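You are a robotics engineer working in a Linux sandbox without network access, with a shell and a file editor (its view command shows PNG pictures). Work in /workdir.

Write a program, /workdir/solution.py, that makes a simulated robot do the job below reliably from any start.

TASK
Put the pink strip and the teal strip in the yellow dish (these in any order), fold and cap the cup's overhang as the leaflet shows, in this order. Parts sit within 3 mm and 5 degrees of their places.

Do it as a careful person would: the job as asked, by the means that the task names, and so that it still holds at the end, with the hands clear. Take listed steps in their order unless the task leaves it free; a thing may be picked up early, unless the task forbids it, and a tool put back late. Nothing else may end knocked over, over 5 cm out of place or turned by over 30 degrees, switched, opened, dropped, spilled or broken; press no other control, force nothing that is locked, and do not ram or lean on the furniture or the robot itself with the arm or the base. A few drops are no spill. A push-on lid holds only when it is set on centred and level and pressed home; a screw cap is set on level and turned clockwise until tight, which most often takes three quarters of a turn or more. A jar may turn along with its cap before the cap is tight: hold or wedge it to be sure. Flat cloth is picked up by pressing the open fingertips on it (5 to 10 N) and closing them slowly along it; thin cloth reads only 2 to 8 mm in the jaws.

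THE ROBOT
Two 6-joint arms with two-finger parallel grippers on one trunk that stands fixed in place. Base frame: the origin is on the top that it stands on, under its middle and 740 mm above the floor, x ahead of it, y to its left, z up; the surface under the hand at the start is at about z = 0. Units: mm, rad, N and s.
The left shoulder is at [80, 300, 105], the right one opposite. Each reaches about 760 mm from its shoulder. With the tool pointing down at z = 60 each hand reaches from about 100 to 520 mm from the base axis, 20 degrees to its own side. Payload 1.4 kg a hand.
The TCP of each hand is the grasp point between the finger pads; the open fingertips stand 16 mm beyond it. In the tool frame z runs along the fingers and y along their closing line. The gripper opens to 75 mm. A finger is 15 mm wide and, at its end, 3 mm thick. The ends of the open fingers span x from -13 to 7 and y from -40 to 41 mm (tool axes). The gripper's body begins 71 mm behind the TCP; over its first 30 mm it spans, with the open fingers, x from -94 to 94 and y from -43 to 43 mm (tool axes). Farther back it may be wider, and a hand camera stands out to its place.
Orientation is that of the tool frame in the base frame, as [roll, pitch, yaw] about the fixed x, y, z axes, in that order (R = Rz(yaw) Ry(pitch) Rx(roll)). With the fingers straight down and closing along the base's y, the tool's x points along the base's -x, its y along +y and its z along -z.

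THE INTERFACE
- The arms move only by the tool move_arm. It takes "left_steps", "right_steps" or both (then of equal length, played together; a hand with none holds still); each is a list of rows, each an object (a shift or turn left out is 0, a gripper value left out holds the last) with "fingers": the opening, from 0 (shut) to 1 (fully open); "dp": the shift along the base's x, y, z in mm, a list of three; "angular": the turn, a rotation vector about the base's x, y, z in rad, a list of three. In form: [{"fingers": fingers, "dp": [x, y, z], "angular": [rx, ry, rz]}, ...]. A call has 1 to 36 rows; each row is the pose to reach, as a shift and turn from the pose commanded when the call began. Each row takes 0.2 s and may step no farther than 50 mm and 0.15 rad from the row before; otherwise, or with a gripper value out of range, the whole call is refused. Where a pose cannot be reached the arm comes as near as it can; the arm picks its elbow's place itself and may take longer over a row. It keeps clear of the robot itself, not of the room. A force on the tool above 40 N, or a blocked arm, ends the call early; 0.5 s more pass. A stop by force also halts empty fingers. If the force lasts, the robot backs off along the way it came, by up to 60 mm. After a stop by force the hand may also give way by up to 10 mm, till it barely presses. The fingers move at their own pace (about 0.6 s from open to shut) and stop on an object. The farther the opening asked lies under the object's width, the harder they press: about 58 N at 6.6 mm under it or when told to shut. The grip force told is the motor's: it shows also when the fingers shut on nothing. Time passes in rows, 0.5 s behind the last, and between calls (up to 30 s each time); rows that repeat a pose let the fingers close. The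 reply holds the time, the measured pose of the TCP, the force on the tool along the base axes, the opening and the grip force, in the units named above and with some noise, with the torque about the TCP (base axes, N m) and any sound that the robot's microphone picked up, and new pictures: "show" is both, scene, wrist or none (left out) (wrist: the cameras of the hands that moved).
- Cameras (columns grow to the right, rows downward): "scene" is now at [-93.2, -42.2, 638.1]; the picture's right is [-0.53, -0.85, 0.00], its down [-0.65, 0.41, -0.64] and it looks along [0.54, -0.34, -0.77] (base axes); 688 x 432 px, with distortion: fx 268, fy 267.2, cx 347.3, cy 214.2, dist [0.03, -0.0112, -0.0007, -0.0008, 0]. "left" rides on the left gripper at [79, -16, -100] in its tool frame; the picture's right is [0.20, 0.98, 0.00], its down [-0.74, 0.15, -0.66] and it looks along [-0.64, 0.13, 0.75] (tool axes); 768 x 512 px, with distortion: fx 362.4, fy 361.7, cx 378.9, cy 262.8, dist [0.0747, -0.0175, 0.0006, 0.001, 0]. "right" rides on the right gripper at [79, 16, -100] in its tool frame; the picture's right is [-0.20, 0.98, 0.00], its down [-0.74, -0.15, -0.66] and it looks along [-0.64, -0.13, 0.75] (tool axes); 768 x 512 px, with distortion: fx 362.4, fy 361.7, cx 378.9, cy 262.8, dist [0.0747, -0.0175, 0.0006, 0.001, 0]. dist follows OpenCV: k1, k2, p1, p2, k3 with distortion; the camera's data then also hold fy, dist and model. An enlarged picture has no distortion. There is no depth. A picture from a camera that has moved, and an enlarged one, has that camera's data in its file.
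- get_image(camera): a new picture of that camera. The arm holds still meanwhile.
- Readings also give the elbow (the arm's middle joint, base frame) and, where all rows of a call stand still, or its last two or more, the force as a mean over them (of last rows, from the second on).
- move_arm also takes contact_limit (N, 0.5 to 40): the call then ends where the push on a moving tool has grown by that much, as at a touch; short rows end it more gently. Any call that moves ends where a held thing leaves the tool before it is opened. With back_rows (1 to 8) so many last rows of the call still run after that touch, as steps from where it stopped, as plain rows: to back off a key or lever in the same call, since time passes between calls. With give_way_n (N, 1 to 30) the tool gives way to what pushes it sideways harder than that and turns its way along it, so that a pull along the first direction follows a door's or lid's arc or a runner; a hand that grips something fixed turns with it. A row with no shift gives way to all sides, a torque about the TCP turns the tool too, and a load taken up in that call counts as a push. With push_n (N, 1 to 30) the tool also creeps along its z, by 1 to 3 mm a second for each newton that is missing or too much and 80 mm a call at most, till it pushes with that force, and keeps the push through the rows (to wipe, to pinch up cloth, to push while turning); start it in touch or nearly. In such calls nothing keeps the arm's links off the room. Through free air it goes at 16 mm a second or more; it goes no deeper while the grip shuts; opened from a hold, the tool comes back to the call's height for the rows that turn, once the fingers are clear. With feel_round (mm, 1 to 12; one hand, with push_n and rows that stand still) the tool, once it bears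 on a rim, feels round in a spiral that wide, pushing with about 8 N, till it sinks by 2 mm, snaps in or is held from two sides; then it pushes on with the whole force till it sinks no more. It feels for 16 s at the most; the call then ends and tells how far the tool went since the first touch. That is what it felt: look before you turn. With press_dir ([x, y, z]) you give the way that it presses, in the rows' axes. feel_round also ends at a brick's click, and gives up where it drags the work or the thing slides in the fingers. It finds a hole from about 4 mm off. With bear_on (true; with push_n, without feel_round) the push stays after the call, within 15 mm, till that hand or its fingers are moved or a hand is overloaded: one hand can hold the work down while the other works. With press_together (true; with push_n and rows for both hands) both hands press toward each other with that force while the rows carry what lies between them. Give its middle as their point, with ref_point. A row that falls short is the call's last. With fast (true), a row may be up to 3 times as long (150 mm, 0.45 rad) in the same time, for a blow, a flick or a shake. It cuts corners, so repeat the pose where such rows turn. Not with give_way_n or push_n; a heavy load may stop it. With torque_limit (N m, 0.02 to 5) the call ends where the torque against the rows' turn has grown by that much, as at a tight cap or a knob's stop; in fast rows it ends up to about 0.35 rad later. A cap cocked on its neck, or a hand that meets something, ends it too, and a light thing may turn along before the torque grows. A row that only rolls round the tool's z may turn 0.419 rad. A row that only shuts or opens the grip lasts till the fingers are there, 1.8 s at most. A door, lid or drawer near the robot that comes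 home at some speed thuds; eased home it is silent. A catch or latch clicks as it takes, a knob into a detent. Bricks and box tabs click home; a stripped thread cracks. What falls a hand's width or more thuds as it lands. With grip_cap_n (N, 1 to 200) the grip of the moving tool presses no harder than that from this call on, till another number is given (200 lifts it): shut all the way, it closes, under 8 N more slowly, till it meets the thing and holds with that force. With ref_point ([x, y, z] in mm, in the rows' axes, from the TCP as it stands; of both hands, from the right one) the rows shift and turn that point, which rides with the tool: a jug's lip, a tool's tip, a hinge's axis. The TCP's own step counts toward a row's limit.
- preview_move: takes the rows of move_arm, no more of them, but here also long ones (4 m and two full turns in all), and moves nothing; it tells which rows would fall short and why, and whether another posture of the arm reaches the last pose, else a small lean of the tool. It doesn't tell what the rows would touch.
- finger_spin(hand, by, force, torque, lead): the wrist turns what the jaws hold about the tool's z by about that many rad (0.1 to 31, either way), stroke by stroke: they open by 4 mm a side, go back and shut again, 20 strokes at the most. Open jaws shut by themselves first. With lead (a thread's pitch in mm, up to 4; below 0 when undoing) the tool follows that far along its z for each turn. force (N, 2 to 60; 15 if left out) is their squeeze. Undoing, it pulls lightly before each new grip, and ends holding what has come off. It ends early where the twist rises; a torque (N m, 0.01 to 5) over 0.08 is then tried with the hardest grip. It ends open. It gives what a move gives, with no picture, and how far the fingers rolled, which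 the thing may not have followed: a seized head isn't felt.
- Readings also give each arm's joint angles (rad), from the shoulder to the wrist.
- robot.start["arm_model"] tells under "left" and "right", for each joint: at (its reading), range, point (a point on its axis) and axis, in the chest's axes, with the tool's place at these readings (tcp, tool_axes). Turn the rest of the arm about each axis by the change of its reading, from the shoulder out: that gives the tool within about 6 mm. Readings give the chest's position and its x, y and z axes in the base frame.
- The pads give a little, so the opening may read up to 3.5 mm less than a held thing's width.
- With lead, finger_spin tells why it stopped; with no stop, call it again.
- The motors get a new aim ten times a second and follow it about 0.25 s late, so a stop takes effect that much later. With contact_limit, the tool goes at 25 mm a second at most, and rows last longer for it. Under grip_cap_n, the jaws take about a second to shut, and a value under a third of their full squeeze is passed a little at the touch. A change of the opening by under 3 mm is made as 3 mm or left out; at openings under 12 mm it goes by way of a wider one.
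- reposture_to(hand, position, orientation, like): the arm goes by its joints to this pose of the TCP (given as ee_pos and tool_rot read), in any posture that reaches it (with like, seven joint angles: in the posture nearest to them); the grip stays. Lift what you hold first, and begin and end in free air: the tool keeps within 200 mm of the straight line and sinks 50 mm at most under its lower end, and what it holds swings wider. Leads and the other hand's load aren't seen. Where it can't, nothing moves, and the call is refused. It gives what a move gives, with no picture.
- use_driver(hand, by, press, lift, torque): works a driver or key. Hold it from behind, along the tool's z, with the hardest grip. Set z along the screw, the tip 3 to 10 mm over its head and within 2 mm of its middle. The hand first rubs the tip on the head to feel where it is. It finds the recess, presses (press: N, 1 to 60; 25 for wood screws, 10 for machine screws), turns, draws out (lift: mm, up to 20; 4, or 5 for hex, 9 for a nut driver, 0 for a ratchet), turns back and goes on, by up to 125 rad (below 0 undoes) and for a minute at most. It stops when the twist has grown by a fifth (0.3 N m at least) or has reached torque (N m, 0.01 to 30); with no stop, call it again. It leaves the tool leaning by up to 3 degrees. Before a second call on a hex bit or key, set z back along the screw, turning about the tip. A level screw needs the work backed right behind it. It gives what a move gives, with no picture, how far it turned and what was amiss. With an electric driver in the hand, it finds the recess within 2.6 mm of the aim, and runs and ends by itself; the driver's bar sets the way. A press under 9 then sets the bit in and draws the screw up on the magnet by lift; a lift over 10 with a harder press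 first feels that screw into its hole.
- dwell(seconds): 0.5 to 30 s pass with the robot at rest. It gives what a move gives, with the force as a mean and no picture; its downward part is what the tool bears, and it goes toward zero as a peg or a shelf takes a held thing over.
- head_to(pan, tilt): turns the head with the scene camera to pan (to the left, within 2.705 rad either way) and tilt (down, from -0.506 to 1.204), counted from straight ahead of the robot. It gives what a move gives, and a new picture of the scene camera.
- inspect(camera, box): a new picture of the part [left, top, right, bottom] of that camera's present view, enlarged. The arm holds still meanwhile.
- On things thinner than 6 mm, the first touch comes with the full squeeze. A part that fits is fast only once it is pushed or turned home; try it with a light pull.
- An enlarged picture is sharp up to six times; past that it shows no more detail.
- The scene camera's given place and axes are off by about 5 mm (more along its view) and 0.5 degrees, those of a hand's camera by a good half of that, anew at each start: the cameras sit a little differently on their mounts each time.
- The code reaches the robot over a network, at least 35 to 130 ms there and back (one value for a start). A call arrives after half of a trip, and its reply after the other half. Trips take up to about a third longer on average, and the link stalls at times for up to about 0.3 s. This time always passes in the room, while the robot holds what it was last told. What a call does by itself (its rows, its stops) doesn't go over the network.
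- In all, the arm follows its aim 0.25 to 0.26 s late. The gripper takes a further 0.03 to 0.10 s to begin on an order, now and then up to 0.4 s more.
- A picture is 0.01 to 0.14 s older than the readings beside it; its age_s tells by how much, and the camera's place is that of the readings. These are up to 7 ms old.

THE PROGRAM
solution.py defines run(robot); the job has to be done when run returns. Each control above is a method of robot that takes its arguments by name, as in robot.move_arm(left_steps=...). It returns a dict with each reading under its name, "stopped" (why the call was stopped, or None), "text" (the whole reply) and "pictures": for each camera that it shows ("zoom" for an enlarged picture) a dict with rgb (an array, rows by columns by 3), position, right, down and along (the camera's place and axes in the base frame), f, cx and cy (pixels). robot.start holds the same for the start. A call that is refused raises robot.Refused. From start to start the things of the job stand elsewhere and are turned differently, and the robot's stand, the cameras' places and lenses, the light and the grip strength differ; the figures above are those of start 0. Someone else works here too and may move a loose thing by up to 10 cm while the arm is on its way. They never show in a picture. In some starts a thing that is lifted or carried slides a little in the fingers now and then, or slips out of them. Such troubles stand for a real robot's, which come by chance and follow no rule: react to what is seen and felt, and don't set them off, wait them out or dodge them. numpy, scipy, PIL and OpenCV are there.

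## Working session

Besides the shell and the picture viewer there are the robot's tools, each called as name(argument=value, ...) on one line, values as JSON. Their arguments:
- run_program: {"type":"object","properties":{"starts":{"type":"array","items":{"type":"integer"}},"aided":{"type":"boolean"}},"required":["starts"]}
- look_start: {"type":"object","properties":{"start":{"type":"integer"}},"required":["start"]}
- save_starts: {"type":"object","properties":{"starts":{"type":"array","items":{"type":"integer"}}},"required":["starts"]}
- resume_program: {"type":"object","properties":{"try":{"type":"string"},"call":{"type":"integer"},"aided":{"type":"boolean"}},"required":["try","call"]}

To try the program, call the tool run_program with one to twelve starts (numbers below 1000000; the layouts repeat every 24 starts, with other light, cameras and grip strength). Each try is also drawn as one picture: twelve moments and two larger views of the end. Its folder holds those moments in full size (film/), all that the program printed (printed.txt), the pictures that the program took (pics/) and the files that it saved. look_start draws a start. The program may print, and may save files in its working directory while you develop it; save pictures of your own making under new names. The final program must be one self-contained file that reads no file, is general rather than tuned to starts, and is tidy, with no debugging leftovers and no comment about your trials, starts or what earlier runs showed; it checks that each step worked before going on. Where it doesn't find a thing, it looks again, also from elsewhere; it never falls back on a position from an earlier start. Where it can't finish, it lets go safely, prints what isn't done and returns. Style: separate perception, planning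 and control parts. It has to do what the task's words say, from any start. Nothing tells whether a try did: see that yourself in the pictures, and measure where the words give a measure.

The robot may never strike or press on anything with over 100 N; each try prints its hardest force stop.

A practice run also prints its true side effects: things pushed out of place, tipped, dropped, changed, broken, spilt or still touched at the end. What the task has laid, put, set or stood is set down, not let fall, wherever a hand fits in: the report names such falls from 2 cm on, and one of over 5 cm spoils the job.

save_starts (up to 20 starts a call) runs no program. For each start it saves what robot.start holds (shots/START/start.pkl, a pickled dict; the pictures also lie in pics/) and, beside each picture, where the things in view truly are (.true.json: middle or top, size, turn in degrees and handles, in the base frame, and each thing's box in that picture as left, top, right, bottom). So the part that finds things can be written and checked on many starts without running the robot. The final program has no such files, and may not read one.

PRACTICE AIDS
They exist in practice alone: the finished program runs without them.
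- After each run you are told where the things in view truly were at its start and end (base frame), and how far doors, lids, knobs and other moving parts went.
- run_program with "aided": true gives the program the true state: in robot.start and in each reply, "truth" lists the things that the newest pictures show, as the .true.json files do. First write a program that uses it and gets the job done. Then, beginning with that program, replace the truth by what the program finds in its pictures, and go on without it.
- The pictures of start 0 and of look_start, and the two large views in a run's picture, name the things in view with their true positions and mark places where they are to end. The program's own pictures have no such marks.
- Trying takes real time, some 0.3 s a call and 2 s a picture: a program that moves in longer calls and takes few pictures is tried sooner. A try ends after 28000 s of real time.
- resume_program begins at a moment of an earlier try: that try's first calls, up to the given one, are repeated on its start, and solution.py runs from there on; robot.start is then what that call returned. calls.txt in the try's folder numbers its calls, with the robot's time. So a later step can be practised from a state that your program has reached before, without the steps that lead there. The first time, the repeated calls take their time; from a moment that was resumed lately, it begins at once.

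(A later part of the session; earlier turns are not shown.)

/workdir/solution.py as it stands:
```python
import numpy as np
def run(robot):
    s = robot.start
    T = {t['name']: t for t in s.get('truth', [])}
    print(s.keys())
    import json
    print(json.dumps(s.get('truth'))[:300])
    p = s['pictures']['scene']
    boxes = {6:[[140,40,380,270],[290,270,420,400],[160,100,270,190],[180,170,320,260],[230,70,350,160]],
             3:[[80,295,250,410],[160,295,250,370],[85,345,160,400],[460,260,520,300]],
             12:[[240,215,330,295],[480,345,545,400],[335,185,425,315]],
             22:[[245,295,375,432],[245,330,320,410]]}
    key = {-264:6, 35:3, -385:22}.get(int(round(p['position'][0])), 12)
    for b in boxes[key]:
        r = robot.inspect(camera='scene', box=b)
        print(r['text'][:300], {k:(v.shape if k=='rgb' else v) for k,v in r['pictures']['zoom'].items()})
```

View /workdir/view/a.png

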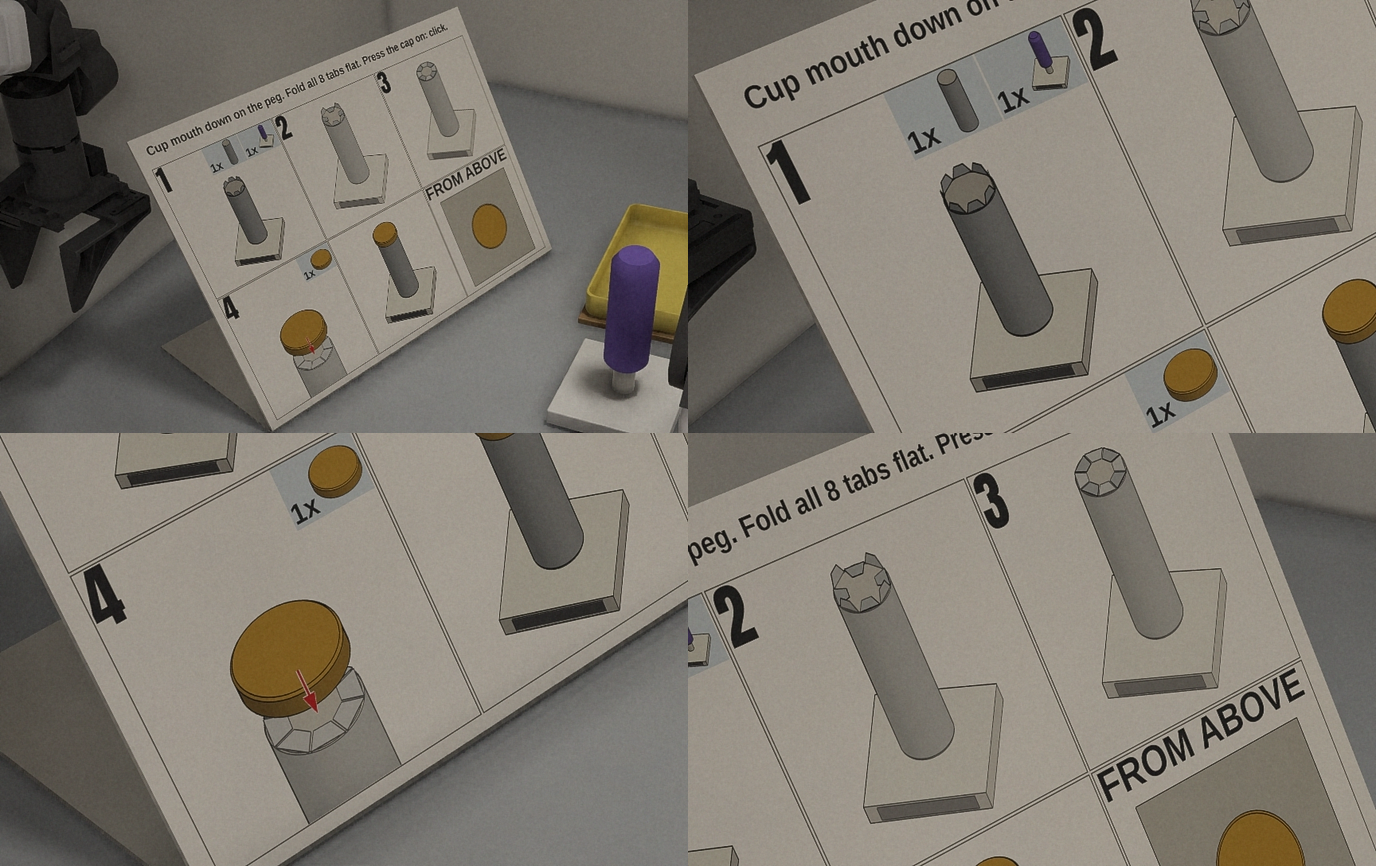

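View /workdir/view/b.png

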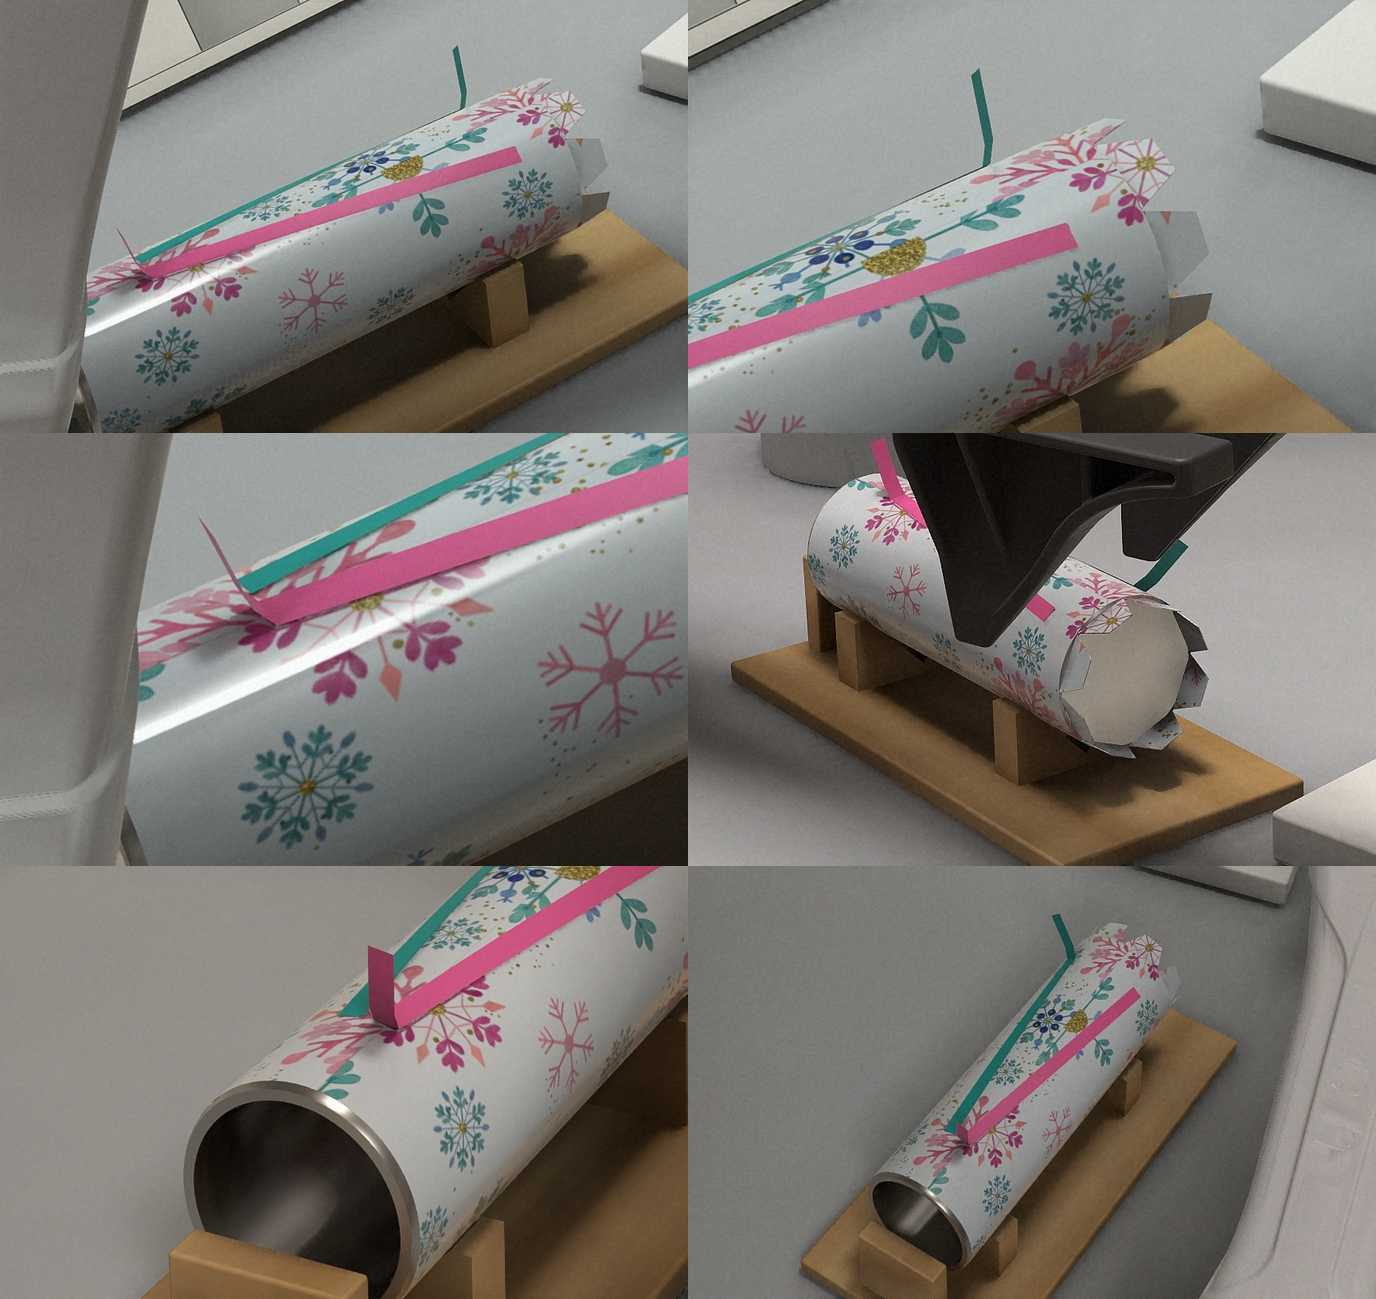

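```bash
cd /workdir; mkdir -p src exp
cat > src/a_geom.py <<'EOF'
import numpy as np
import cv2
from scipy.spatial.transform import Rotation

UP = np.array([0.0, 0.0, 1.0])


def unit(v):
    v = np.asarray(v, float)
    return v / np.linalg.norm(v, axis=-1, keepdims=True)


def rot(vector):
    return Rotation.from_rotvec(vector).as_matrix()


def rotvec(matrix):
    return Rotation.from_matrix(matrix).as_rotvec()


def heading(angle):
    return np.array([np.cos(angle), np.sin(angle), 0.0])


def wrap(angle, period=2 * np.pi):
    return (angle + period / 2) % period - period / 2


class Pose:
    """A rigid frame: origin p and axes in the columns of R."""

    def __init__(self, p=(0, 0, 0), R=None):
        self.p = np.array(p, float)
        self.R = np.eye(3) if R is None else np.array(R, float)

    def __mul__(self, other):
        return Pose(self.p + self.R @ other.p, self.R @ other.R)

    def __call__(self, points):
        return np.asarray(points, float) @ self.R.T + self.p

    def inv(self):
        return Pose(-self.R.T @ self.p, self.R.T)

    def shifted(self, dp):
        return Pose(self.p + dp, self.R)

    def turned(self, vector, about=None):
        about = self.p if about is None else about
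        turn = rot(vector)
        return Pose(about + turn @ (self.p - about), turn @ self.R)

    def towards(self, other, t):
        return Pose(self.p + t * (other.p - self.p), rot(t * rotvec(other.R @ self.R.T)) @ self.R)

    def gap(self, other):
        return np.linalg.norm(other.p - self.p), np.linalg.norm(rotvec(other.R @ self.R.T))


def tool_axes(azimuth, lean, roll=0.0):
    """Tool pointing down, leaned forward by lean towards azimuth, then rolled about its own z."""
    return rot(UP * azimuth) @ rot([0, -lean, 0]) @ np.diag([-1.0, 1.0, -1.0]) @ rot(UP * roll)
EOF
cat > dev/explib.py <<'EOF'

import pickle, os, time
D = np.radians
class Log:
    def __init__(s, robot):
        s.r = robot; s.items = []; s.last = robot.start
        s.cmd = s.pose(); s.f = open('log.txt', 'w')
        s.items.append(('start', None, s.strip(robot.start)))
    def strip(s, r):
        return r
    def say(s, *a):
        print(*a, file=s.f, flush=True)
    def pose(s):
        return Pose(s.last['right_ee_pos'], Rotation.from_euler('xyz', s.last['right_tool_rot']).as_matrix())
    def note(s, tag, r):
        if 'right_ee_pos' in r: s.last = r
        s.items.append((tag, (s.cmd.p.copy(), s.cmd.R.copy()), r))
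        if 'right_ee_pos' in r:
            m = s.pose()
            extra = [l for l in r['text'].splitlines() if not l.startswith(('left_', 'right_', 'chest', 'time_s', 'head pan'))]
            s.say(len(s.items)-1, tag, 't', r['time_s'], 'p', m.p.round(1), 'err', (m.p - s.cmd.p).round(1), np.degrees(rotvec(m.R @ s.cmd.R.T)).round(1), 'F', r['right_contact_force'], 'w', r['right_gripper_width'], r['right_gripper_force'], r['stopped'] or '', ' | '.join(extra)[:300])
        return r
    def truth(s):
        return {t['name']: t for t in s.last.get('truth', [])}
    def go(s, targets, fingers=None, step=25, turn=0.1, tag='go', hold=0, **kw):
        if isinstance(targets, Pose): targets = [targets]
        poses = []; a = s.cmd
        for b in targets:
            d, g = a.gap(b); n = int(max(1, np.ceil(d / step), np.ceil(g / turn)))
            poses += [a.towards(b, (i + 1) / n) for i in range(n)]; a = b
        poses += [poses[-1]] * hold
        show = kw.pop('show', None)
        for k in range(0, len(poses), 36):
            ch = poses[k:k + 36]
            rows = [dict(dp=(q.p - s.cmd.p).tolist(), angular=rotvec(q.R @ s.cmd.R.T).tolist()) for q in ch]
            if fingers is not None: rows[0]['fingers'] = fingers
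            if show and k + 36 >= len(poses): kw['show'] = show
            r = s.r.move_arm(right_steps=rows, **kw)
            s.cmd = ch[-1]
            s.note(tag, r)
            if r['stopped']:
                s.cmd = s.pose(); break
        return r
    def settle(s, target, n=2, **kw):
        for i in range(n):
            m = s.pose()
            s.go(Pose(s.cmd.p + target.p - m.p, target.R @ m.R.T @ s.cmd.R), tag='settle', **kw)
    def pic(s, cam='right', tag='pic'):
        r = s.r.get_image(camera=cam)
        if 'truth' in r: s.last = dict(s.last, truth=r['truth'])
        return s.note(tag, r)
    def zoom(s, box, cam='scene', tag='zoom'):
        return s.note(tag, s.r.inspect(camera=cam, box=[int(b) for b in box]))
    def zoom_at(s, point, size, tag='zoom'):
        c = s.r.start['pictures'].get('scene') or s.scene
        v = np.array(point) - c['position']; z = v @ c['along']
        u = c['cx'] + c['f'] * (v @ c['right']) / z; w = c['cy'] + c['f'] * (v @ c['down']) / z
        h = c['f'] * size / z / 2
        return s.zoom([max(0, u - h), max(0, w - h), min(688, u + h), min(432, w + h)], tag=tag)
    def save(s):
        pickle.dump(s.items, open('items.pkl', 'wb'))
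EOF
cat > build.sh <<'EOF'
#!/bin/bash
# usage: build.sh exp/x.py
cd /workdir; cat src/a_geom.py dev/explib.py $1 > solution.py; python3 -m py_compile solution.py
EOF
chmod +x build.sh
cat > exp/e1.py <<'EOF'
def run(robot):
    L = Log(robot)
    try:
        T = L.truth()
        cup = np.array(T['slim cup']['centre']); peg = np.array(T['purple cup peg']['centre'])
        L.zoom_at(L.pose().p + [20, 0, 110], 330)
        L.go(L.cmd.shifted([-30, 0, 100]), show='wrist')
        L.go(Pose([330, -280, 250], tool_axes(D(20), D(10))), show='wrist')
        L.go(Pose([260, -220, 230], tool_axes(D(20), D(-5))), show='wrist')
        L.go(Pose([220, -200, 180], tool_axes(D(20), D(-15))), show='wrist')
        L.zoom_at(L.pose().p + [20, 0, 110], 330)
        L.go(Pose([cup[0], cup[1], 180], tool_axes(D(20), D(0), D(-60))), show='wrist')
        L.zoom_at(L.pose().p + [20, 0, 110], 330)
        L.go(Pose([cup[0], cup[1], 200], tool_axes(D(20), D(0), D(0))))
        L.go(Pose([cup[0], cup[1], 180], tool_axes(D(20), D(0), D(110))), show='wrist')
        L.zoom_at(L.pose().p + [20, 0, 110], 330)
        L.go(Pose([330, -280, 250], tool_axes(D(20), D(10))), show='wrist')
        L.go(Pose([450, -280, 280], tool_axes(D(10), D(25))), show='wrist')
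        L.go(Pose([600, -280, 220], tool_axes(D(5), D(40))), show='wrist')
        L.go(Pose([700, -280, 150], tool_axes(D(2), D(55))), show='wrist')
        L.zoom_at(L.pose().p + [-80, 0, 50], 330)
        t = L.cmd; L.settle(t, 3)
        for d in ([1,0,0],[1,0,0],[1,0,0],[1,0,0],[0,1,0],[0,1,0],[0,1,0],[0,1,0],[0,1,0],[0,1,0],[0,0,1],[0,0,1],[0,0,1],[0,0,1],[0,0,-1],[0,0,-1],[0,0,-1],[0,0,-1],[0,0,-1],[0,0,-1]):
            L.go(L.cmd.shifted(np.array(d)*2.0), tag='step')
        r = robot.preview_move(right_steps=[dict(dp=[200,0,0])]); L.say(r['text'])
    finally:
        L.save()
EOF
./build.sh exp/e1.py
```

```text
(no output)
```

run_program(starts=[12], aided=true)

```text
start 12: the program ran to its end; ended at 45 s after 40 calls; force stops 0; side effects: none; picture: runs/004_start12/film.png
truly, at the start (base frame, mm): pink strip middle [266.0, -208.0, 84.0], turned -20.0 degrees; dish top [675.0, -120.0, 12.0], turned 12.0 degrees; teal strip middle [281.0, -179.0, 82.0], turned 174.0 degrees; purple cup peg middle [475.0, -161.0, 91.0], turned -93.0 degrees; slim cup middle [267.0, -195.0, 50.0], turned -103.0 degrees; gold foot cap middle [755.0, -275.0, 14.0], turned 90.0 degrees; fifth vinyl tab middle [350.0, -224.0, 73.0], turned to -4.0 degrees (shut 90.0, open 0.0); sixth vinyl tab middle [347.0, -237.0, 60.0], turned to -4.0 degrees (shut 90.0, open 0.0); fourth vinyl tab middle [354.0, -205.0, 73.0], turned to -4.0 degrees (shut 90.0, open 0.0); seventh vinyl tab middle [347.0, -237.0, 41.0], turned to -4.0 degrees (shut 90.0, open 0.0); third vinyl tab middle [357.0, -192.0, 60.0], turned to -4.0 degrees (shut 90.0, open 0.0); eighth vinyl tab middle [350.0, -224.0, 27.0], turned to -4.0 degrees (shut 90.0, open 0.0); second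 vinyl tab middle [357.0, -192.0, 41.0], turned to -4.0 degrees (shut 90.0, open 0.0); first vinyl tab middle [354.0, -205.0, 27.0], turned to -4.0 degrees (shut 90.0, open 0.0); wooden cup rest middle [272.0, -196.0, 23.0], turned -13.0 degrees; leaflet middle [585.0, 144.0, 133.0], turned -15.0 degrees
truly, at the end (base frame, mm): pink strip middle [266.0, -208.0, 84.0], turned -20.0 degrees; dish top [675.0, -120.0, 12.0], turned 12.0 degrees; teal strip middle [281.0, -179.0, 82.0], turned 174.0 degrees; purple cup peg middle [475.0, -161.0, 91.0], turned -93.0 degrees; slim cup middle [267.0, -195.0, 50.0], turned -103.0 degrees; gold foot cap middle [755.0, -275.0, 14.0], turned 90.0 degrees; small pine board middle [684.0, -165.0, 4.0], turned 12.0 degrees; yellow dish middle [675.0, -120.0, 23.0], turned 12.0 degrees; leaflet middle [585.0, 144.0, 133.0], turned -15.0 degrees; fourth vinyl tab middle [354.0, -205.0, 73.0], turned to -4.0 degrees (shut 90.0, open 0.0); fifth vinyl tab middle [350.0, -224.0, 73.0], turned to -4.0 degrees (shut 90.0, open 0.0); third vinyl tab middle [357.0, -192.0, 60.0], turned to -4.0 degrees (shut 90.0, open 0.0); sixth vinyl tab middle [347.0, -237.0, 60.0], turned to -4.0 degrees (shut 90.0, open 0.0); second vinyl tab middle [357.0, -192.0, 41.0], turned to -4.0 degrees (shut 90.0, open 0.0); seventh vinyl tab middle [347.0, -237.0, 41.0], turned to -4.0 degrees (shut 90.0, open 0.0); first vinyl tab middle [354.0, -205.0, 27.0], turned to -4.0 degrees (shut 90.0, open 0.0)
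truly, parts that move: fifth vinyl tab turns from 90 (shut) to 0 (open) degrees: -4 at the start, -4 to -4 on the way, -4 at the end; sixth vinyl tab turns from 90 (shut) to 0 (open) degrees: -4 at the start, -4 to -4 on the way, -4 at the end; fourth vinyl tab turns from 90 (shut) to 0 (open) degrees: -4 at the start, -4 to -4 on the way, -4 at the end; seventh vinyl tab turns from 90 (shut) to 0 (open) degrees: -4 at the start, -4 to -4 on the way, -4 at the end; third vinyl tab turns from 90 (shut) to 0 (open) degrees: -4 at the start, -4 to -4 on the way, -4 at the end; eighth vinyl tab turns from 90 (shut) to 0 (open) degrees: -4 at the start, -4 to -4 on the way, -4 at the end; second vinyl tab turns from 90 (shut) to 0 (open) degrees: -4 at the start, -4 to -4 on the way, -4 at the end; first vinyl tab turns from 90 (shut) to 0 (open) degrees: -4 at the start, -4 to -4 on the way, -4 at the end
```

```bash
cd /workdir; ls runs/004_start12; cut -c1-220 runs/004_start12/log.txt; cat > dev/sheet.py <<'EOF'
import sys, glob
from PIL import Image, ImageDraw
# usage: sheet.py out cols width files...
out, cols, w = sys.argv[1], int(sys.argv[2]), int(sys.argv[3]); fs = sys.argv[4:]
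ims = [Image.open(f).convert('RGB') for f in fs]
h = max(int(i.height * w / i.width) for i in ims)
W = Image.new('RGB', (w * cols, h * ((len(ims) + cols - 1) // cols)))
for k, i in enumerate(ims):
    j = i.resize((w, int(i.height * w / i.width)), Image.LANCZOS)
    ImageDraw.Draw(j).text((3, 3), fs[k].split('/')[-1][:-4], fill=(255, 255, 0))
    W.paste(j, ((k % cols) * w, (k // cols) * h))
W.save(out)
EOF
python3 dev/sheet.py view/a.png 3 460 $(ls runs/004_start12/pics/*right.png | tail -n +2); python3 dev/sheet.py view/b.png 3 460 runs/004_start12/pics/*zoom.png
```

```text
calls.txt
film
film.png
items.pkl
log.txt
pics
printed.txt
solution.py
2 go t 1.1 p [ 388.5 -297.6  158.2] err [ 20.2  -0.1 -72.5] [0.  0.1 0. ] F [0.2, 0.2, -0.4] w 75.1 0.1  right hand out of reach, approached as far as the arm can: row 2 (row 2: joint 4 at its end (1 is at the shoulder);
3 go t 2.5 p [ 350.  -281.3  177.6] err [ 20.   -1.3 -72.4] [-0.   0.2 -0.2] F [3.2, 0.3, 2.4] w 75.1 0.1  right joints allow a turn about the tool's z of: [2.443, -1.745]
4 go t 3.9 p [ 280.5 -220.6  158.4] err [ 20.5  -0.6 -71.6] [ 0.4 -0.6  0.2] F [3.3, 1.0, 1.6] w 75.1 0.0  right joints allow a turn about the tool's z of: [2.094, -2.094]
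5 go t 5.1 p [ 238.9 -202.   107.9] err [ 18.9  -2.  -72.1] [ 0.1 -0.2  0.3] F [1.9, -0.1, 0.3] w 75.1 0.1  right joints allow a turn about the tool's z of: [1.92, -2.269]
7 go t 8.1 p [ 286.4 -195.1  107.9] err [ 19.4  -0.1 -72.1] [ 0.2 -0.1 -0.3] F [-2.9, -2.7, -1.9] w 75.1 0.0  right joints allow a turn about the tool's z of: [3.142, -1.222]
9 go t 11.0 p [ 286.5 -194.1  126.4] err [ 19.5   0.9 -73.6] [ 0.2 -0.4  0.3] F [1.6, 1.5, 1.1] w 75.1 0.0  right joints allow a turn about the tool's z of: [2.094, -2.269]
10 go t 15.6 p [ 287.6 -194.5  107.3] err [ 20.6   0.5 -72.7] [-0.3 -0.   0.2] F [2.3, 0.3, 2.2] w 75.1 0.1  right joints allow a turn about the tool's z of: [0.175, -4.189]
12 go t 20.3 p [ 350.9 -280.1  177.2] err [ 20.9  -0.1 -72.8] [ 0.2 -0.4 -0.3] F [-0.2, 0.5, -0.5] w 75.1 0.0  right joints allow a turn about the tool's z of: [2.443, -1.745]
13 go t 21.9 p [ 468.8 -279.   208.7] err [ 18.8   1.  -71.3] [-0.1 -0.2  0.2] F [-6.5, -1.0, -4.3] w 75.1 0.1  right joints allow a turn about the tool's z of: [2.269, -1.92]
14 go t 23.9 p [ 620.3 -279.   147.2] err [ 20.3   1.  -72.8] [-0.  -0.2  0.1] F [-8.9, -0.4, -3.1] w 75.1 0.0  right joints allow a turn about the tool's z of: [2.094, -1.92]
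15 go t 25.5 p [ 719.2 -278.9   78.7] err [ 19.2   1.1 -71.3] [ 0.1 -0.   0.1] F [-9.3, -0.3, -1.3] w 75.1 0.2  right joints allow a turn about the tool's z of: [2.094, -2.094]
17 settle t 26.9 p [ 701.8 -280.1  148.3] err [ 21.   1. -73.] [ 0.1 -0.1  0.1] F [-9.0, -0.2, -3.5] w 75.1 0.0  right joints allow a turn about the tool's z of: [2.094, -2.094]
18 settle t 27.7 p [ 700.1 -279.7  149.3] err [ 21.1   1.3 -73.7] [ 0.2 -0.1  0.3] F [6.2, -0.1, 2.7] w 75.1 0.0  right joints allow a turn about the tool's z of: [2.094, -2.094]
19 settle t 28.5 p [ 700.1 -280.3  149.4] err [ 21.2   1.  -74.3] [ 0.2 -0.1  0.3] F [4.9, 0.5, 0.6] w 75.1 0.0  right joints allow a turn about the tool's z of: [2.094, -2.094]
20 step t 29.5 p [ 701.  -280.5  149.4] err [ 20.1   0.8 -74.3] [ 0.2 -0.2 -0. ] F [-6.8, -0.8, -2.6] w 75.1 0.0  right joints allow a turn about the tool's z of: [2.094, -2.094]
21 step t 30.3 p [ 703.1 -280.1  152.3] err [ 20.2   1.2 -71.4] [ 0.2 -0.6  0.1] F [-4.9, -0.9, -2.3] w 75.1 0.0  right joints allow a turn about the tool's z of: [2.094, -2.094]
22 step t 31.1 p [ 705.4 -280.3  152.3] err [ 20.5   1.  -71.4] [ 0.2 -0.6  0.1] F [-7.3, -0.1, -3.0] w 75.1 0.0  right joints allow a turn about the tool's z of: [2.094, -2.094]
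23 step t 31.8 p [ 707.  -279.9  152.9] err [ 20.1   1.4 -70.8] [ 0.2 -0.6  0.1] F [-4.8, 0.1, -1.9] w 75.1 0.0  right joints allow a turn about the tool's z of: [2.094, -2.094]
24 step t 32.6 p [ 707.3 -278.7  153.2] err [ 20.4   0.6 -70.5] [ 0.2 -0.6  0.1] F [-5.8, -1.0, -1.2] w 75.1 0.0  right joints allow a turn about the tool's z of: [2.094, -2.094]
25 step t 33.4 p [ 707.1 -277.4  151.1] err [ 20.2  -0.1 -72.6] [ 0.1 -0.4  0.1] F [2.9, -0.6, 0.2] w 75.1 0.1  right joints allow a turn about the tool's z of: [2.094, -2.094]
26 step t 34.2 p [ 707.1 -275.7  150.8] err [ 20.2  -0.4 -72.9] [ 0.1 -0.4  0.1] F [3.0, 0.5, 1.1] w 75.1 0.0  right joints allow a turn about the tool's z of: [2.094, -2.094]
27 step t 35.1 p [ 707.  -273.1  151.2] err [ 20.1   0.2 -72.5] [ 0.1 -0.4  0.1] F [-10.6, -1.6, -2.6] w 75.1 0.1  right joints allow a turn about the tool's z of: [2.094, -2.094]
28 step t 35.9 p [ 707.1 -271.4  151.7] err [ 20.2  -0.1 -72. ] [ 0.1 -0.4  0. ] F [-3.6, -1.3, 0.5] w 75.1 0.1  right joints allow a turn about the tool's z of: [2.094, -2.094]
29 step t 36.7 p [ 706.8 -269.4  149.8] err [ 19.9  -0.1 -73.9] [ 0.1 -0.1  0. ] F [4.4, 0.4, 1.1] w 75.1 0.0  right joints allow a turn about the tool's z of: [2.094, -2.094]
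30 step t 37.4 p [ 707.3 -268.8  154.1] err [ 20.4   0.5 -71.6] [ 0.1 -0.6  0. ] F [9.6, -0.1, 2.0] w 75.1 0.1  right joints allow a turn about the tool's z of: [2.094, -2.094]
31 step t 38.2 p [ 707.5 -269.2  156.6] err [ 20.6   0.1 -71.1] [ 0.1 -0.6  0. ] F [-6.4, -1.0, -1.2] w 75.1 0.1  right joints allow a turn about the tool's z of: [2.094, -2.094]
32 step t 39.0 p [ 706.7 -269.6  158.9] err [ 19.8  -0.3 -70.8] [ 0.1 -0.6  0. ] F [-6.3, -0.4, -1.3] w 75.1 0.0  right joints allow a turn about the tool's z of: [2.094, -2.094]
33 step t 39.8 p [ 706.8 -269.6  160.2] err [ 19.9  -0.3 -71.5] [ 0.1 -0.6  0. ] F [-3.4, -0.1, -1.4] w 75.1 0.1  right joints allow a turn about the tool's z of: [2.094, -2.094]
34 step t 40.6 p [ 707.  -269.7  158.9] err [ 20.1  -0.4 -70.8] [ 0.1 -0.4  0. ] F [1.8, 0.4, 0.9] w 75.1 0.0  right joints allow a turn about the tool's z of: [2.094, -2.094]
35 step t 41.4 p [ 707.3 -269.7  155.6] err [ 20.4  -0.4 -72.1] [ 0.1 -0.2  0. ] F [-6.7, 0.5, -2.4] w 75.1 0.2  right joints allow a turn about the tool's z of: [2.094, -2.094]
36 step t 42.4 p [ 706.8 -269.3  153.2] err [ 19.9   0.  -72.5] [ 0.1 -0.2  0. ] F [11.2, 0.3, 2.2] w 75.1 0.0  right joints allow a turn about the tool's z of: [2.094, -2.094]
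37 step t 43.1 p [ 707.4 -269.   150.3] err [ 20.5   0.3 -73.4] [ 0.1 -0.1  0. ] F [4.9, 0.1, 1.0] w 75.1 0.0  right joints allow a turn about the tool's z of: [2.094, -2.094]
38 step t 43.9 p [ 706.7 -269.2  148.2] err [ 19.8   0.1 -73.5] [ 0.1 -0.1  0. ] F [5.9, -0.2, 1.4] w 75.1 0.1  right joints allow a turn about the tool's z of: [2.094, -2.094]
39 step t 44.7 p [ 706.7 -269.4  146.4] err [ 19.8  -0.1 -73.3] [ 0.1 -0.1  0. ] F [-7.5, 0.0, -3.0] w 75.1 0.1  right joints allow a turn about the tool's z of: [2.094, -2.094]
right hand would fall short: row 1 (row 1: the arm is stretched; short by 186.0 mm and 0.0 rad; no clear posture reaches the last pose from here)
```

View /workdir/view/a.png

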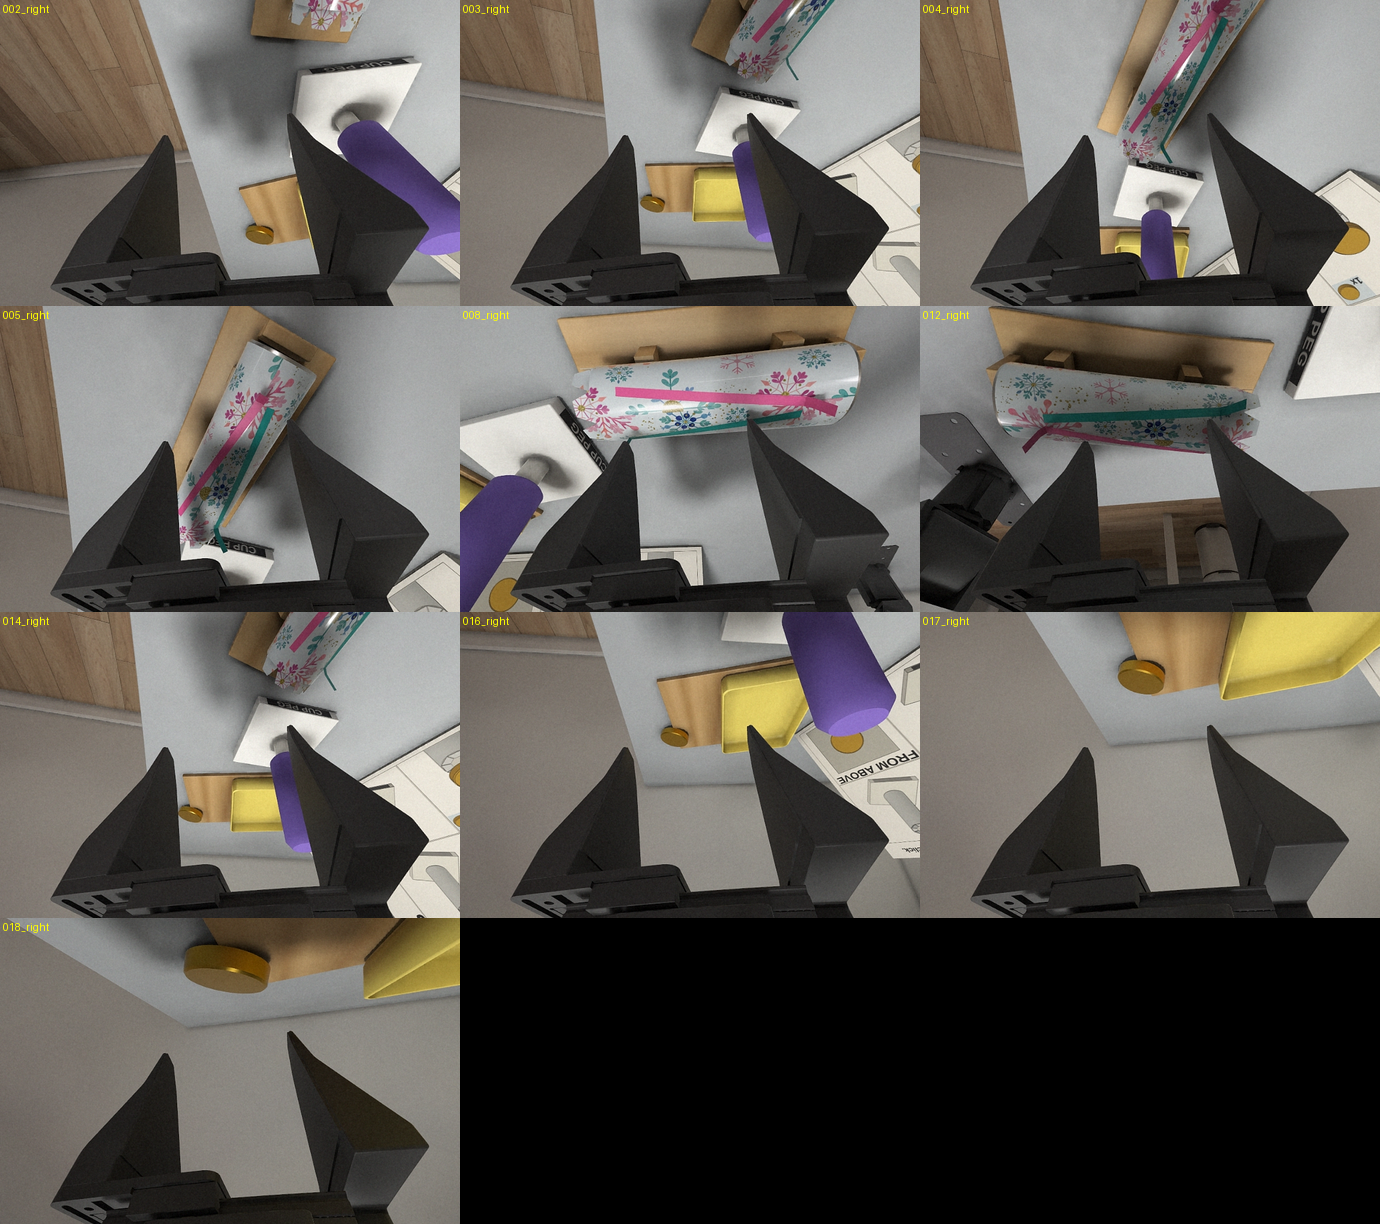

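View /workdir/view/b.png

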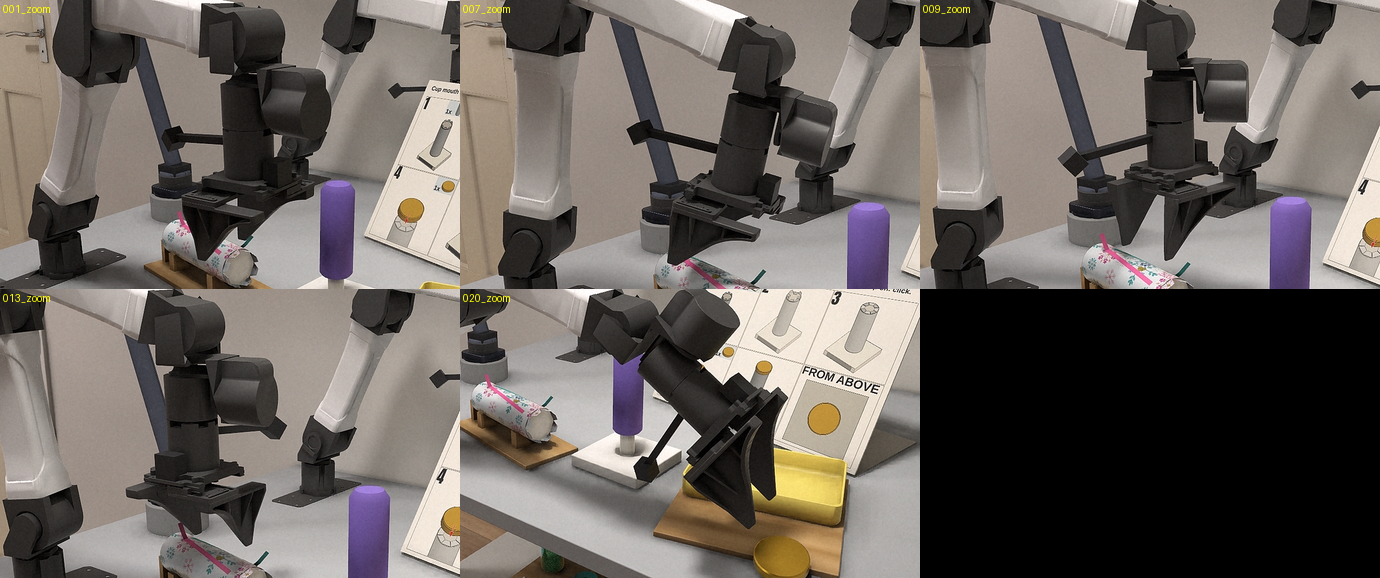

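```bash
cd /workdir
cat > dev/v0.py <<'EOF'
import sys, pickle, json
sys.path.insert(0, '/workdir/src')
from a_geom import *
from scipy.optimize import least_squares
class Cam:
    def __init__(s, d):
        s.pose = Pose(d['position'], np.array([d['right'], d['down'], d['along']]).T)
        u, _, v = np.linalg.svd(s.pose.R); s.pose.R = u @ v
        s.K = np.array([[d['f'], 0, d['cx']], [0, d.get('fy', d['f']), d['cy']], [0, 0, 1]])
        s.rgb = cv2.undistort(d['rgb'], s.K, np.array(d['dist'], float)) if 'dist' in d else d['rgb']
    def proj(s, P, pose=None):
        q = (pose or s.pose).inv()(P)
        return q[..., :2] / np.maximum(q[..., 2:], 5) * s.K[[0, 1], [0, 1]] + s.K[:2, 2]
def load(run):
    return pickle.load(open(f'/workdir/runs/{run}/items.pkl', 'rb'))
EOF
cat > /tmp/t.py <<'EOF'
import sys; sys.path.insert(0,'/workdir/dev')
from v0 import *
from PIL import Image
it=load('004_start12')
print(it[2][2]['text'][-900:])
ims=[]
for k in (3,5,7,13):
    c=Cam(it[k][2]['pictures']['right'])
    hsv=cv2.cvtColor(cv2.GaussianBlur(c.rgb,(0,0),0.7),cv2.COLOR_RGB2HSV_FULL)
    h=hsv.copy(); h[...,2]=255; h[...,0]=(hsv[...,0].astype(int)*4%256)
    ims.append(cv2.cvtColor(h,cv2.COLOR_HSV2RGB_FULL))
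Image.fromarray(np.vstack([np.hstack(ims[:2]),np.hstack(ims[2:])])).resize((1152,768)).save('/workdir/view/a.png')
EOF
python3 /tmp/t.py
cat > exp/e2.py <<'EOF'
def run(robot):
    L = Log(robot)
    try:
        T = L.truth()
        cup = np.array(T['slim cup']['centre']); peg = np.array(T['purple cup peg']['centre'])
        L.go(Pose([380, -380, 150], tool_axes(D(-15), D(10))))
        L.go(Pose([250, -480, 200], tool_axes(D(-45), D(20))))
        L.zoom_at(peg, 210); L.zoom_at(cup, 170); L.zoom_at(T['gold foot cap']['centre'], 100); L.zoom_at(T['yellow dish']['centre'], 260)
        L.go(Pose([350, -380, 200], tool_axes(D(-15), D(20))))
        for p, az, lean, roll in [([300,-260,200],15,15,0),([230,-230,150],25,-10,0),([230,-170,150],35,0,0),([cup[0],cup[1]+20,140],30,0,-55),([cup[0]-40,cup[1]+30,130],30,0,-50),([cup[0],cup[1],150],30,0,30),([cup[0],cup[1]-30,140],25,0,105),
                   ([300,-230,170],20,10,30),([360,-220,200],20,20,0),([400,-200,250],18,35,0),([420,-200,300],18,50,0),([400,-200,260],18,70,0),([480,-290,280],5,40,0),([560,-290,200],3,35,0),([640,-290,140],3,40,0),([700,-285,90],3,48,0),([740,-280,110],3,60,-85),([680,-200,230],10,60,-40),([680,-160,230],10,60,0)]:
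            L.go(Pose(p, tool_axes(D(az), D(lean), D(roll))), show='wrist')
            if 'out of reach' in L.last['text']: L.cmd = L.pose()
    finally:
        L.save()
EOF
sed -i "s/'head pan'))\]/'head pan', 'right joints allow'))]/; s/if r\['stopped'\]:/if r['stopped'] or 'out of reach' in r['text']:/" dev/explib.py
./build.sh exp/e2.py
```

```text
pos: [399.6, 298.7, 125.7]
left_tool_rot: [3.14, 0.005, 3.138]
left_contact_force: [-0.2, 0.3, 0.5]
left_wrist_torque: [0.0, -0.04, 0.02]
left_gripper_width: 75.1
left_gripper_force: 0.0
left_joint angles: [0.005, 0.433, 0.0, 1.292, 1.412, 1.573, 0.0]
left_elbow: [190.9, 299.0, 344.9]
right_ee_pos: [388.5, -297.6, 158.2]
right_tool_rot: [3.14, 0.0, 3.133]
right_contact_force: [0.2, 0.2, -0.4]
right_wrist_torque: [-0.01, -0.04, 0.01]
right_gripper_width: 75.1
right_gripper_force: 0.1
right_joint angles: [0.005, 0.412, 0.0, 1.196, 1.536, 1.569, 0.014]
right_elbow: [186.1, -299.2, 347.0]
right hand out of reach, approached as far as the arm can: row 2 (row 2: joint 4 at its end (1 is at the shoulder); short by 13.0 mm and 0.0 rad)
right joints allow a turn about the tool's z of: [2.094, -2.094]
chest position: [0.1, 0.1, 104.8]
chest axes: [[1.0, 0.0, 0.0], [0.0, 1.0, 0.0], [0.0, 0.0, 1.0]]
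```

run_program(starts=[12,7], aided=true)

```text
start 12: the program crashed; ended at 4 s after 5 calls; force stops 0; side effects: none; picture: runs/005_start12/film.png
truly, at the start (base frame, mm): pink strip middle [266.0, -208.0, 84.0], turned -20.0 degrees; dish top [675.0, -120.0, 12.0], turned 12.0 degrees; teal strip middle [281.0, -179.0, 82.0], turned 174.0 degrees; purple cup peg middle [475.0, -161.0, 91.0], turned -93.0 degrees; slim cup middle [267.0, -195.0, 50.0], turned -103.0 degrees; gold foot cap middle [755.0, -275.0, 14.0], turned 90.0 degrees; fifth vinyl tab middle [350.0, -224.0, 73.0], turned to -4.0 degrees (shut 90.0, open 0.0); sixth vinyl tab middle [347.0, -237.0, 60.0], turned to -4.0 degrees (shut 90.0, open 0.0); fourth vinyl tab middle [354.0, -205.0, 73.0], turned to -4.0 degrees (shut 90.0, open 0.0); seventh vinyl tab middle [347.0, -237.0, 41.0], turned to -4.0 degrees (shut 90.0, open 0.0); third vinyl tab middle [357.0, -192.0, 60.0], turned to -4.0 degrees (shut 90.0, open 0.0); eighth vinyl tab middle [350.0, -224.0, 27.0], turned to -4.0 degrees (shut 90.0, open 0.0); second vinyl tab middle [357.0, -192.0, 41.0], turned to -4.0 degrees (shut 90.0, open 0.0); first vinyl tab middle [354.0, -205.0, 27.0], turned to -4.0 degrees (shut 90.0, open 0.0); wooden cup rest middle [272.0, -196.0, 23.0], turned -13.0 degrees; leaflet middle [585.0, 144.0, 133.0], turned -15.0 degrees
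truly, at the end (base frame, mm): pink strip middle [266.0, -208.0, 84.0], turned -20.0 degrees; dish top [675.0, -120.0, 12.0], turned 12.0 degrees; teal strip middle [281.0, -179.0, 82.0], turned 174.0 degrees; purple cup peg middle [475.0, -161.0, 91.0], turned -93.0 degrees; slim cup middle [267.0, -195.0, 50.0], turned -103.0 degrees; gold foot cap middle [755.0, -275.0, 14.0], turned 90.0 degrees; leaflet middle [585.0, 144.0, 133.0], turned -15.0 degrees; sixth vinyl tab middle [347.0, -237.0, 60.0], turned to -4.0 degrees (shut 90.0, open 0.0); fifth vinyl tab middle [350.0, -224.0, 73.0], turned to -4.0 degrees (shut 90.0, open 0.0); seventh vinyl tab middle [347.0, -237.0, 41.0], turned to -4.0 degrees (shut 90.0, open 0.0); third vinyl tab middle [357.0, -192.0, 60.0], turned to -4.0 degrees (shut 90.0, open 0.0); first vinyl tab middle [354.0, -205.0, 27.0], turned to -4.0 degrees (shut 90.0, open 0.0); wooden cup rest middle [272.0, -196.0, 23.0], turned -13.0 degrees; second vinyl tab middle [357.0, -192.0, 41.0], turned to -4.0 degrees (shut 90.0, open 0.0)
truly, parts that move: fifth vinyl tab turns from 90 (shut) to 0 (open) degrees: -4 at the start, -4 to -4 on the way, -4 at the end; sixth vinyl tab turns from 90 (shut) to 0 (open) degrees: -4 at the start, -4 to -4 on the way, -4 at the end; fourth vinyl tab turns from 90 (shut) to 0 (open) degrees: -4 at the start, -4 to -4 on the way, -4 at the end; seventh vinyl tab turns from 90 (shut) to 0 (open) degrees: -4 at the start, -4 to -4 on the way, -4 at the end; third vinyl tab turns from 90 (shut) to 0 (open) degrees: -4 at the start, -4 to -4 on the way, -4 at the end; eighth vinyl tab turns from 90 (shut) to 0 (open) degrees: -4 at the start, -4 to -4 on the way, -4 at the end; second vinyl tab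 turns from 90 (shut) to 0 (open) degrees: -4 at the start, -4 to -4 on the way, -4 at the end; first vinyl tab turns from 90 (shut) to 0 (open) degrees: -4 at the start, -4 to -4 on the way, -4 at the end
Traceback (most recent call last):
  File "solution.py", line 131, in run
    L.zoom_at(peg, 210); L.zoom_at(cup, 170); L.zoom_at(T['gold foot cap']['centre'], 100); L.zoom_at(T['yellow dish']['centre'], 260)
                                                                                                      ~^^^^^^^^^^^^^^^
KeyError: 'yellow dish'

start 7: the program crashed; ended at 3 s after 5 calls; force stops 0; side effects: none; picture: runs/005_start7/film.png
truly, at the start (base frame, mm): pink strip middle [275.0, -193.0, 84.0], turned -8.0 degrees; dish top [742.0, -141.0, 12.0], turned 178.0 degrees; teal strip middle [283.0, -162.0, 82.0], turned -174.0 degrees; purple cup peg middle [508.0, -77.0, 91.0], turned -4.0 degrees; slim cup middle [273.0, -180.0, 50.0], turned -91.0 degrees; gold foot cap middle [654.0, -266.0, 14.0], turned -45.0 degrees; sixth vinyl tab middle [360.0, -205.0, 60.0], turned to -4.0 degrees (shut 90.0, open 0.0); fifth vinyl tab middle [360.0, -191.0, 73.0], turned to -4.0 degrees (shut 90.0, open 0.0); seventh vinyl tab middle [360.0, -205.0, 41.0], turned to -4.0 degrees (shut 90.0, open 0.0); fourth vinyl tab middle [361.0, -172.0, 73.0], turned to -4.0 degrees (shut 90.0, open 0.0); eighth vinyl tab middle [360.0, -191.0, 27.0], turned to -4.0 degrees (shut 90.0, open 0.0); third vinyl tab middle [361.0, -158.0, 60.0], turned to -4.0 degrees (shut 90.0, open 0.0); first vinyl tab middle [361.0, -172.0, 27.0], turned to -4.0 degrees (shut 90.0, open 0.0); second vinyl tab middle [361.0, -158.0, 41.0], turned to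 -4.0 degrees (shut 90.0, open 0.0); leaflet middle [433.0, 140.0, 133.0], turned 11.0 degrees; wooden cup rest middle [278.0, -180.0, 23.0], turned -1.0 degrees
truly, at the end (base frame, mm): pink strip middle [275.0, -193.0, 84.0], turned -8.0 degrees; dish top [742.0, -141.0, 12.0], turned 178.0 degrees; teal strip middle [283.0, -162.0, 82.0], turned -174.0 degrees; purple cup peg middle [508.0, -77.0, 91.0], turned -4.0 degrees; slim cup middle [273.0, -180.0, 50.0], turned -91.0 degrees; gold foot cap middle [654.0, -266.0, 14.0], turned -45.0 degrees; leaflet middle [433.0, 140.0, 133.0], turned 11.0 degrees; fifth vinyl tab middle [360.0, -191.0, 73.0], turned to -4.0 degrees (shut 90.0, open 0.0); fourth vinyl tab middle [361.0, -172.0, 73.0], turned to -4.0 degrees (shut 90.0, open 0.0); eighth vinyl tab middle [360.0, -191.0, 27.0], turned to -4.0 degrees (shut 90.0, open 0.0); wooden cup rest middle [278.0, -180.0, 23.0], turned -1.0 degrees; first vinyl tab middle [361.0, -172.0, 27.0], turned to -4.0 degrees (shut 90.0, open 0.0)
truly, parts that move: sixth vinyl tab turns from 90 (shut) to 0 (open) degrees: -4 at the start, -4 to -4 on the way, -4 at the end; fifth vinyl tab turns from 90 (shut) to 0 (open) degrees: -4 at the start, -4 to -4 on the way, -4 at the end; seventh vinyl tab turns from 90 (shut) to 0 (open) degrees: -4 at the start, -4 to -4 on the way, -4 at the end; fourth vinyl tab turns from 90 (shut) to 0 (open) degrees: -4 at the start, -4 to -4 on the way, -4 at the end; eighth vinyl tab turns from 90 (shut) to 0 (open) degrees: -4 at the start, -4 to -4 on the way, -4 at the end; third vinyl tab turns from 90 (shut) to 0 (open) degrees: -4 at the start, -4 to -4 on the way, -4 at the end; first vinyl tab turns from 90 (shut) to 0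 (open) degrees: -4 at the start, -4 to -4 on the way, -4 at the end; second vinyl tab turns from 90 (shut) to 0 (open) degrees: -4 at the start, -4 to -4 on the way, -4 at the end
Traceback (most recent call last):
  File "solution.py", line 131, in run
    L.zoom_at(peg, 210); L.zoom_at(cup, 170); L.zoom_at(T['gold foot cap']['centre'], 100); L.zoom_at(T['yellow dish']['centre'], 260)
                                                                                                      ~^^^^^^^^^^^^^^^
KeyError: 'yellow dish'
```

```bash
cd /workdir; sed -i "s/T\['yellow dish'\]\['centre'\]/T['dish']['top']/" exp/e2.py; ./build.sh exp/e2.py
```

```text
(no output)
```

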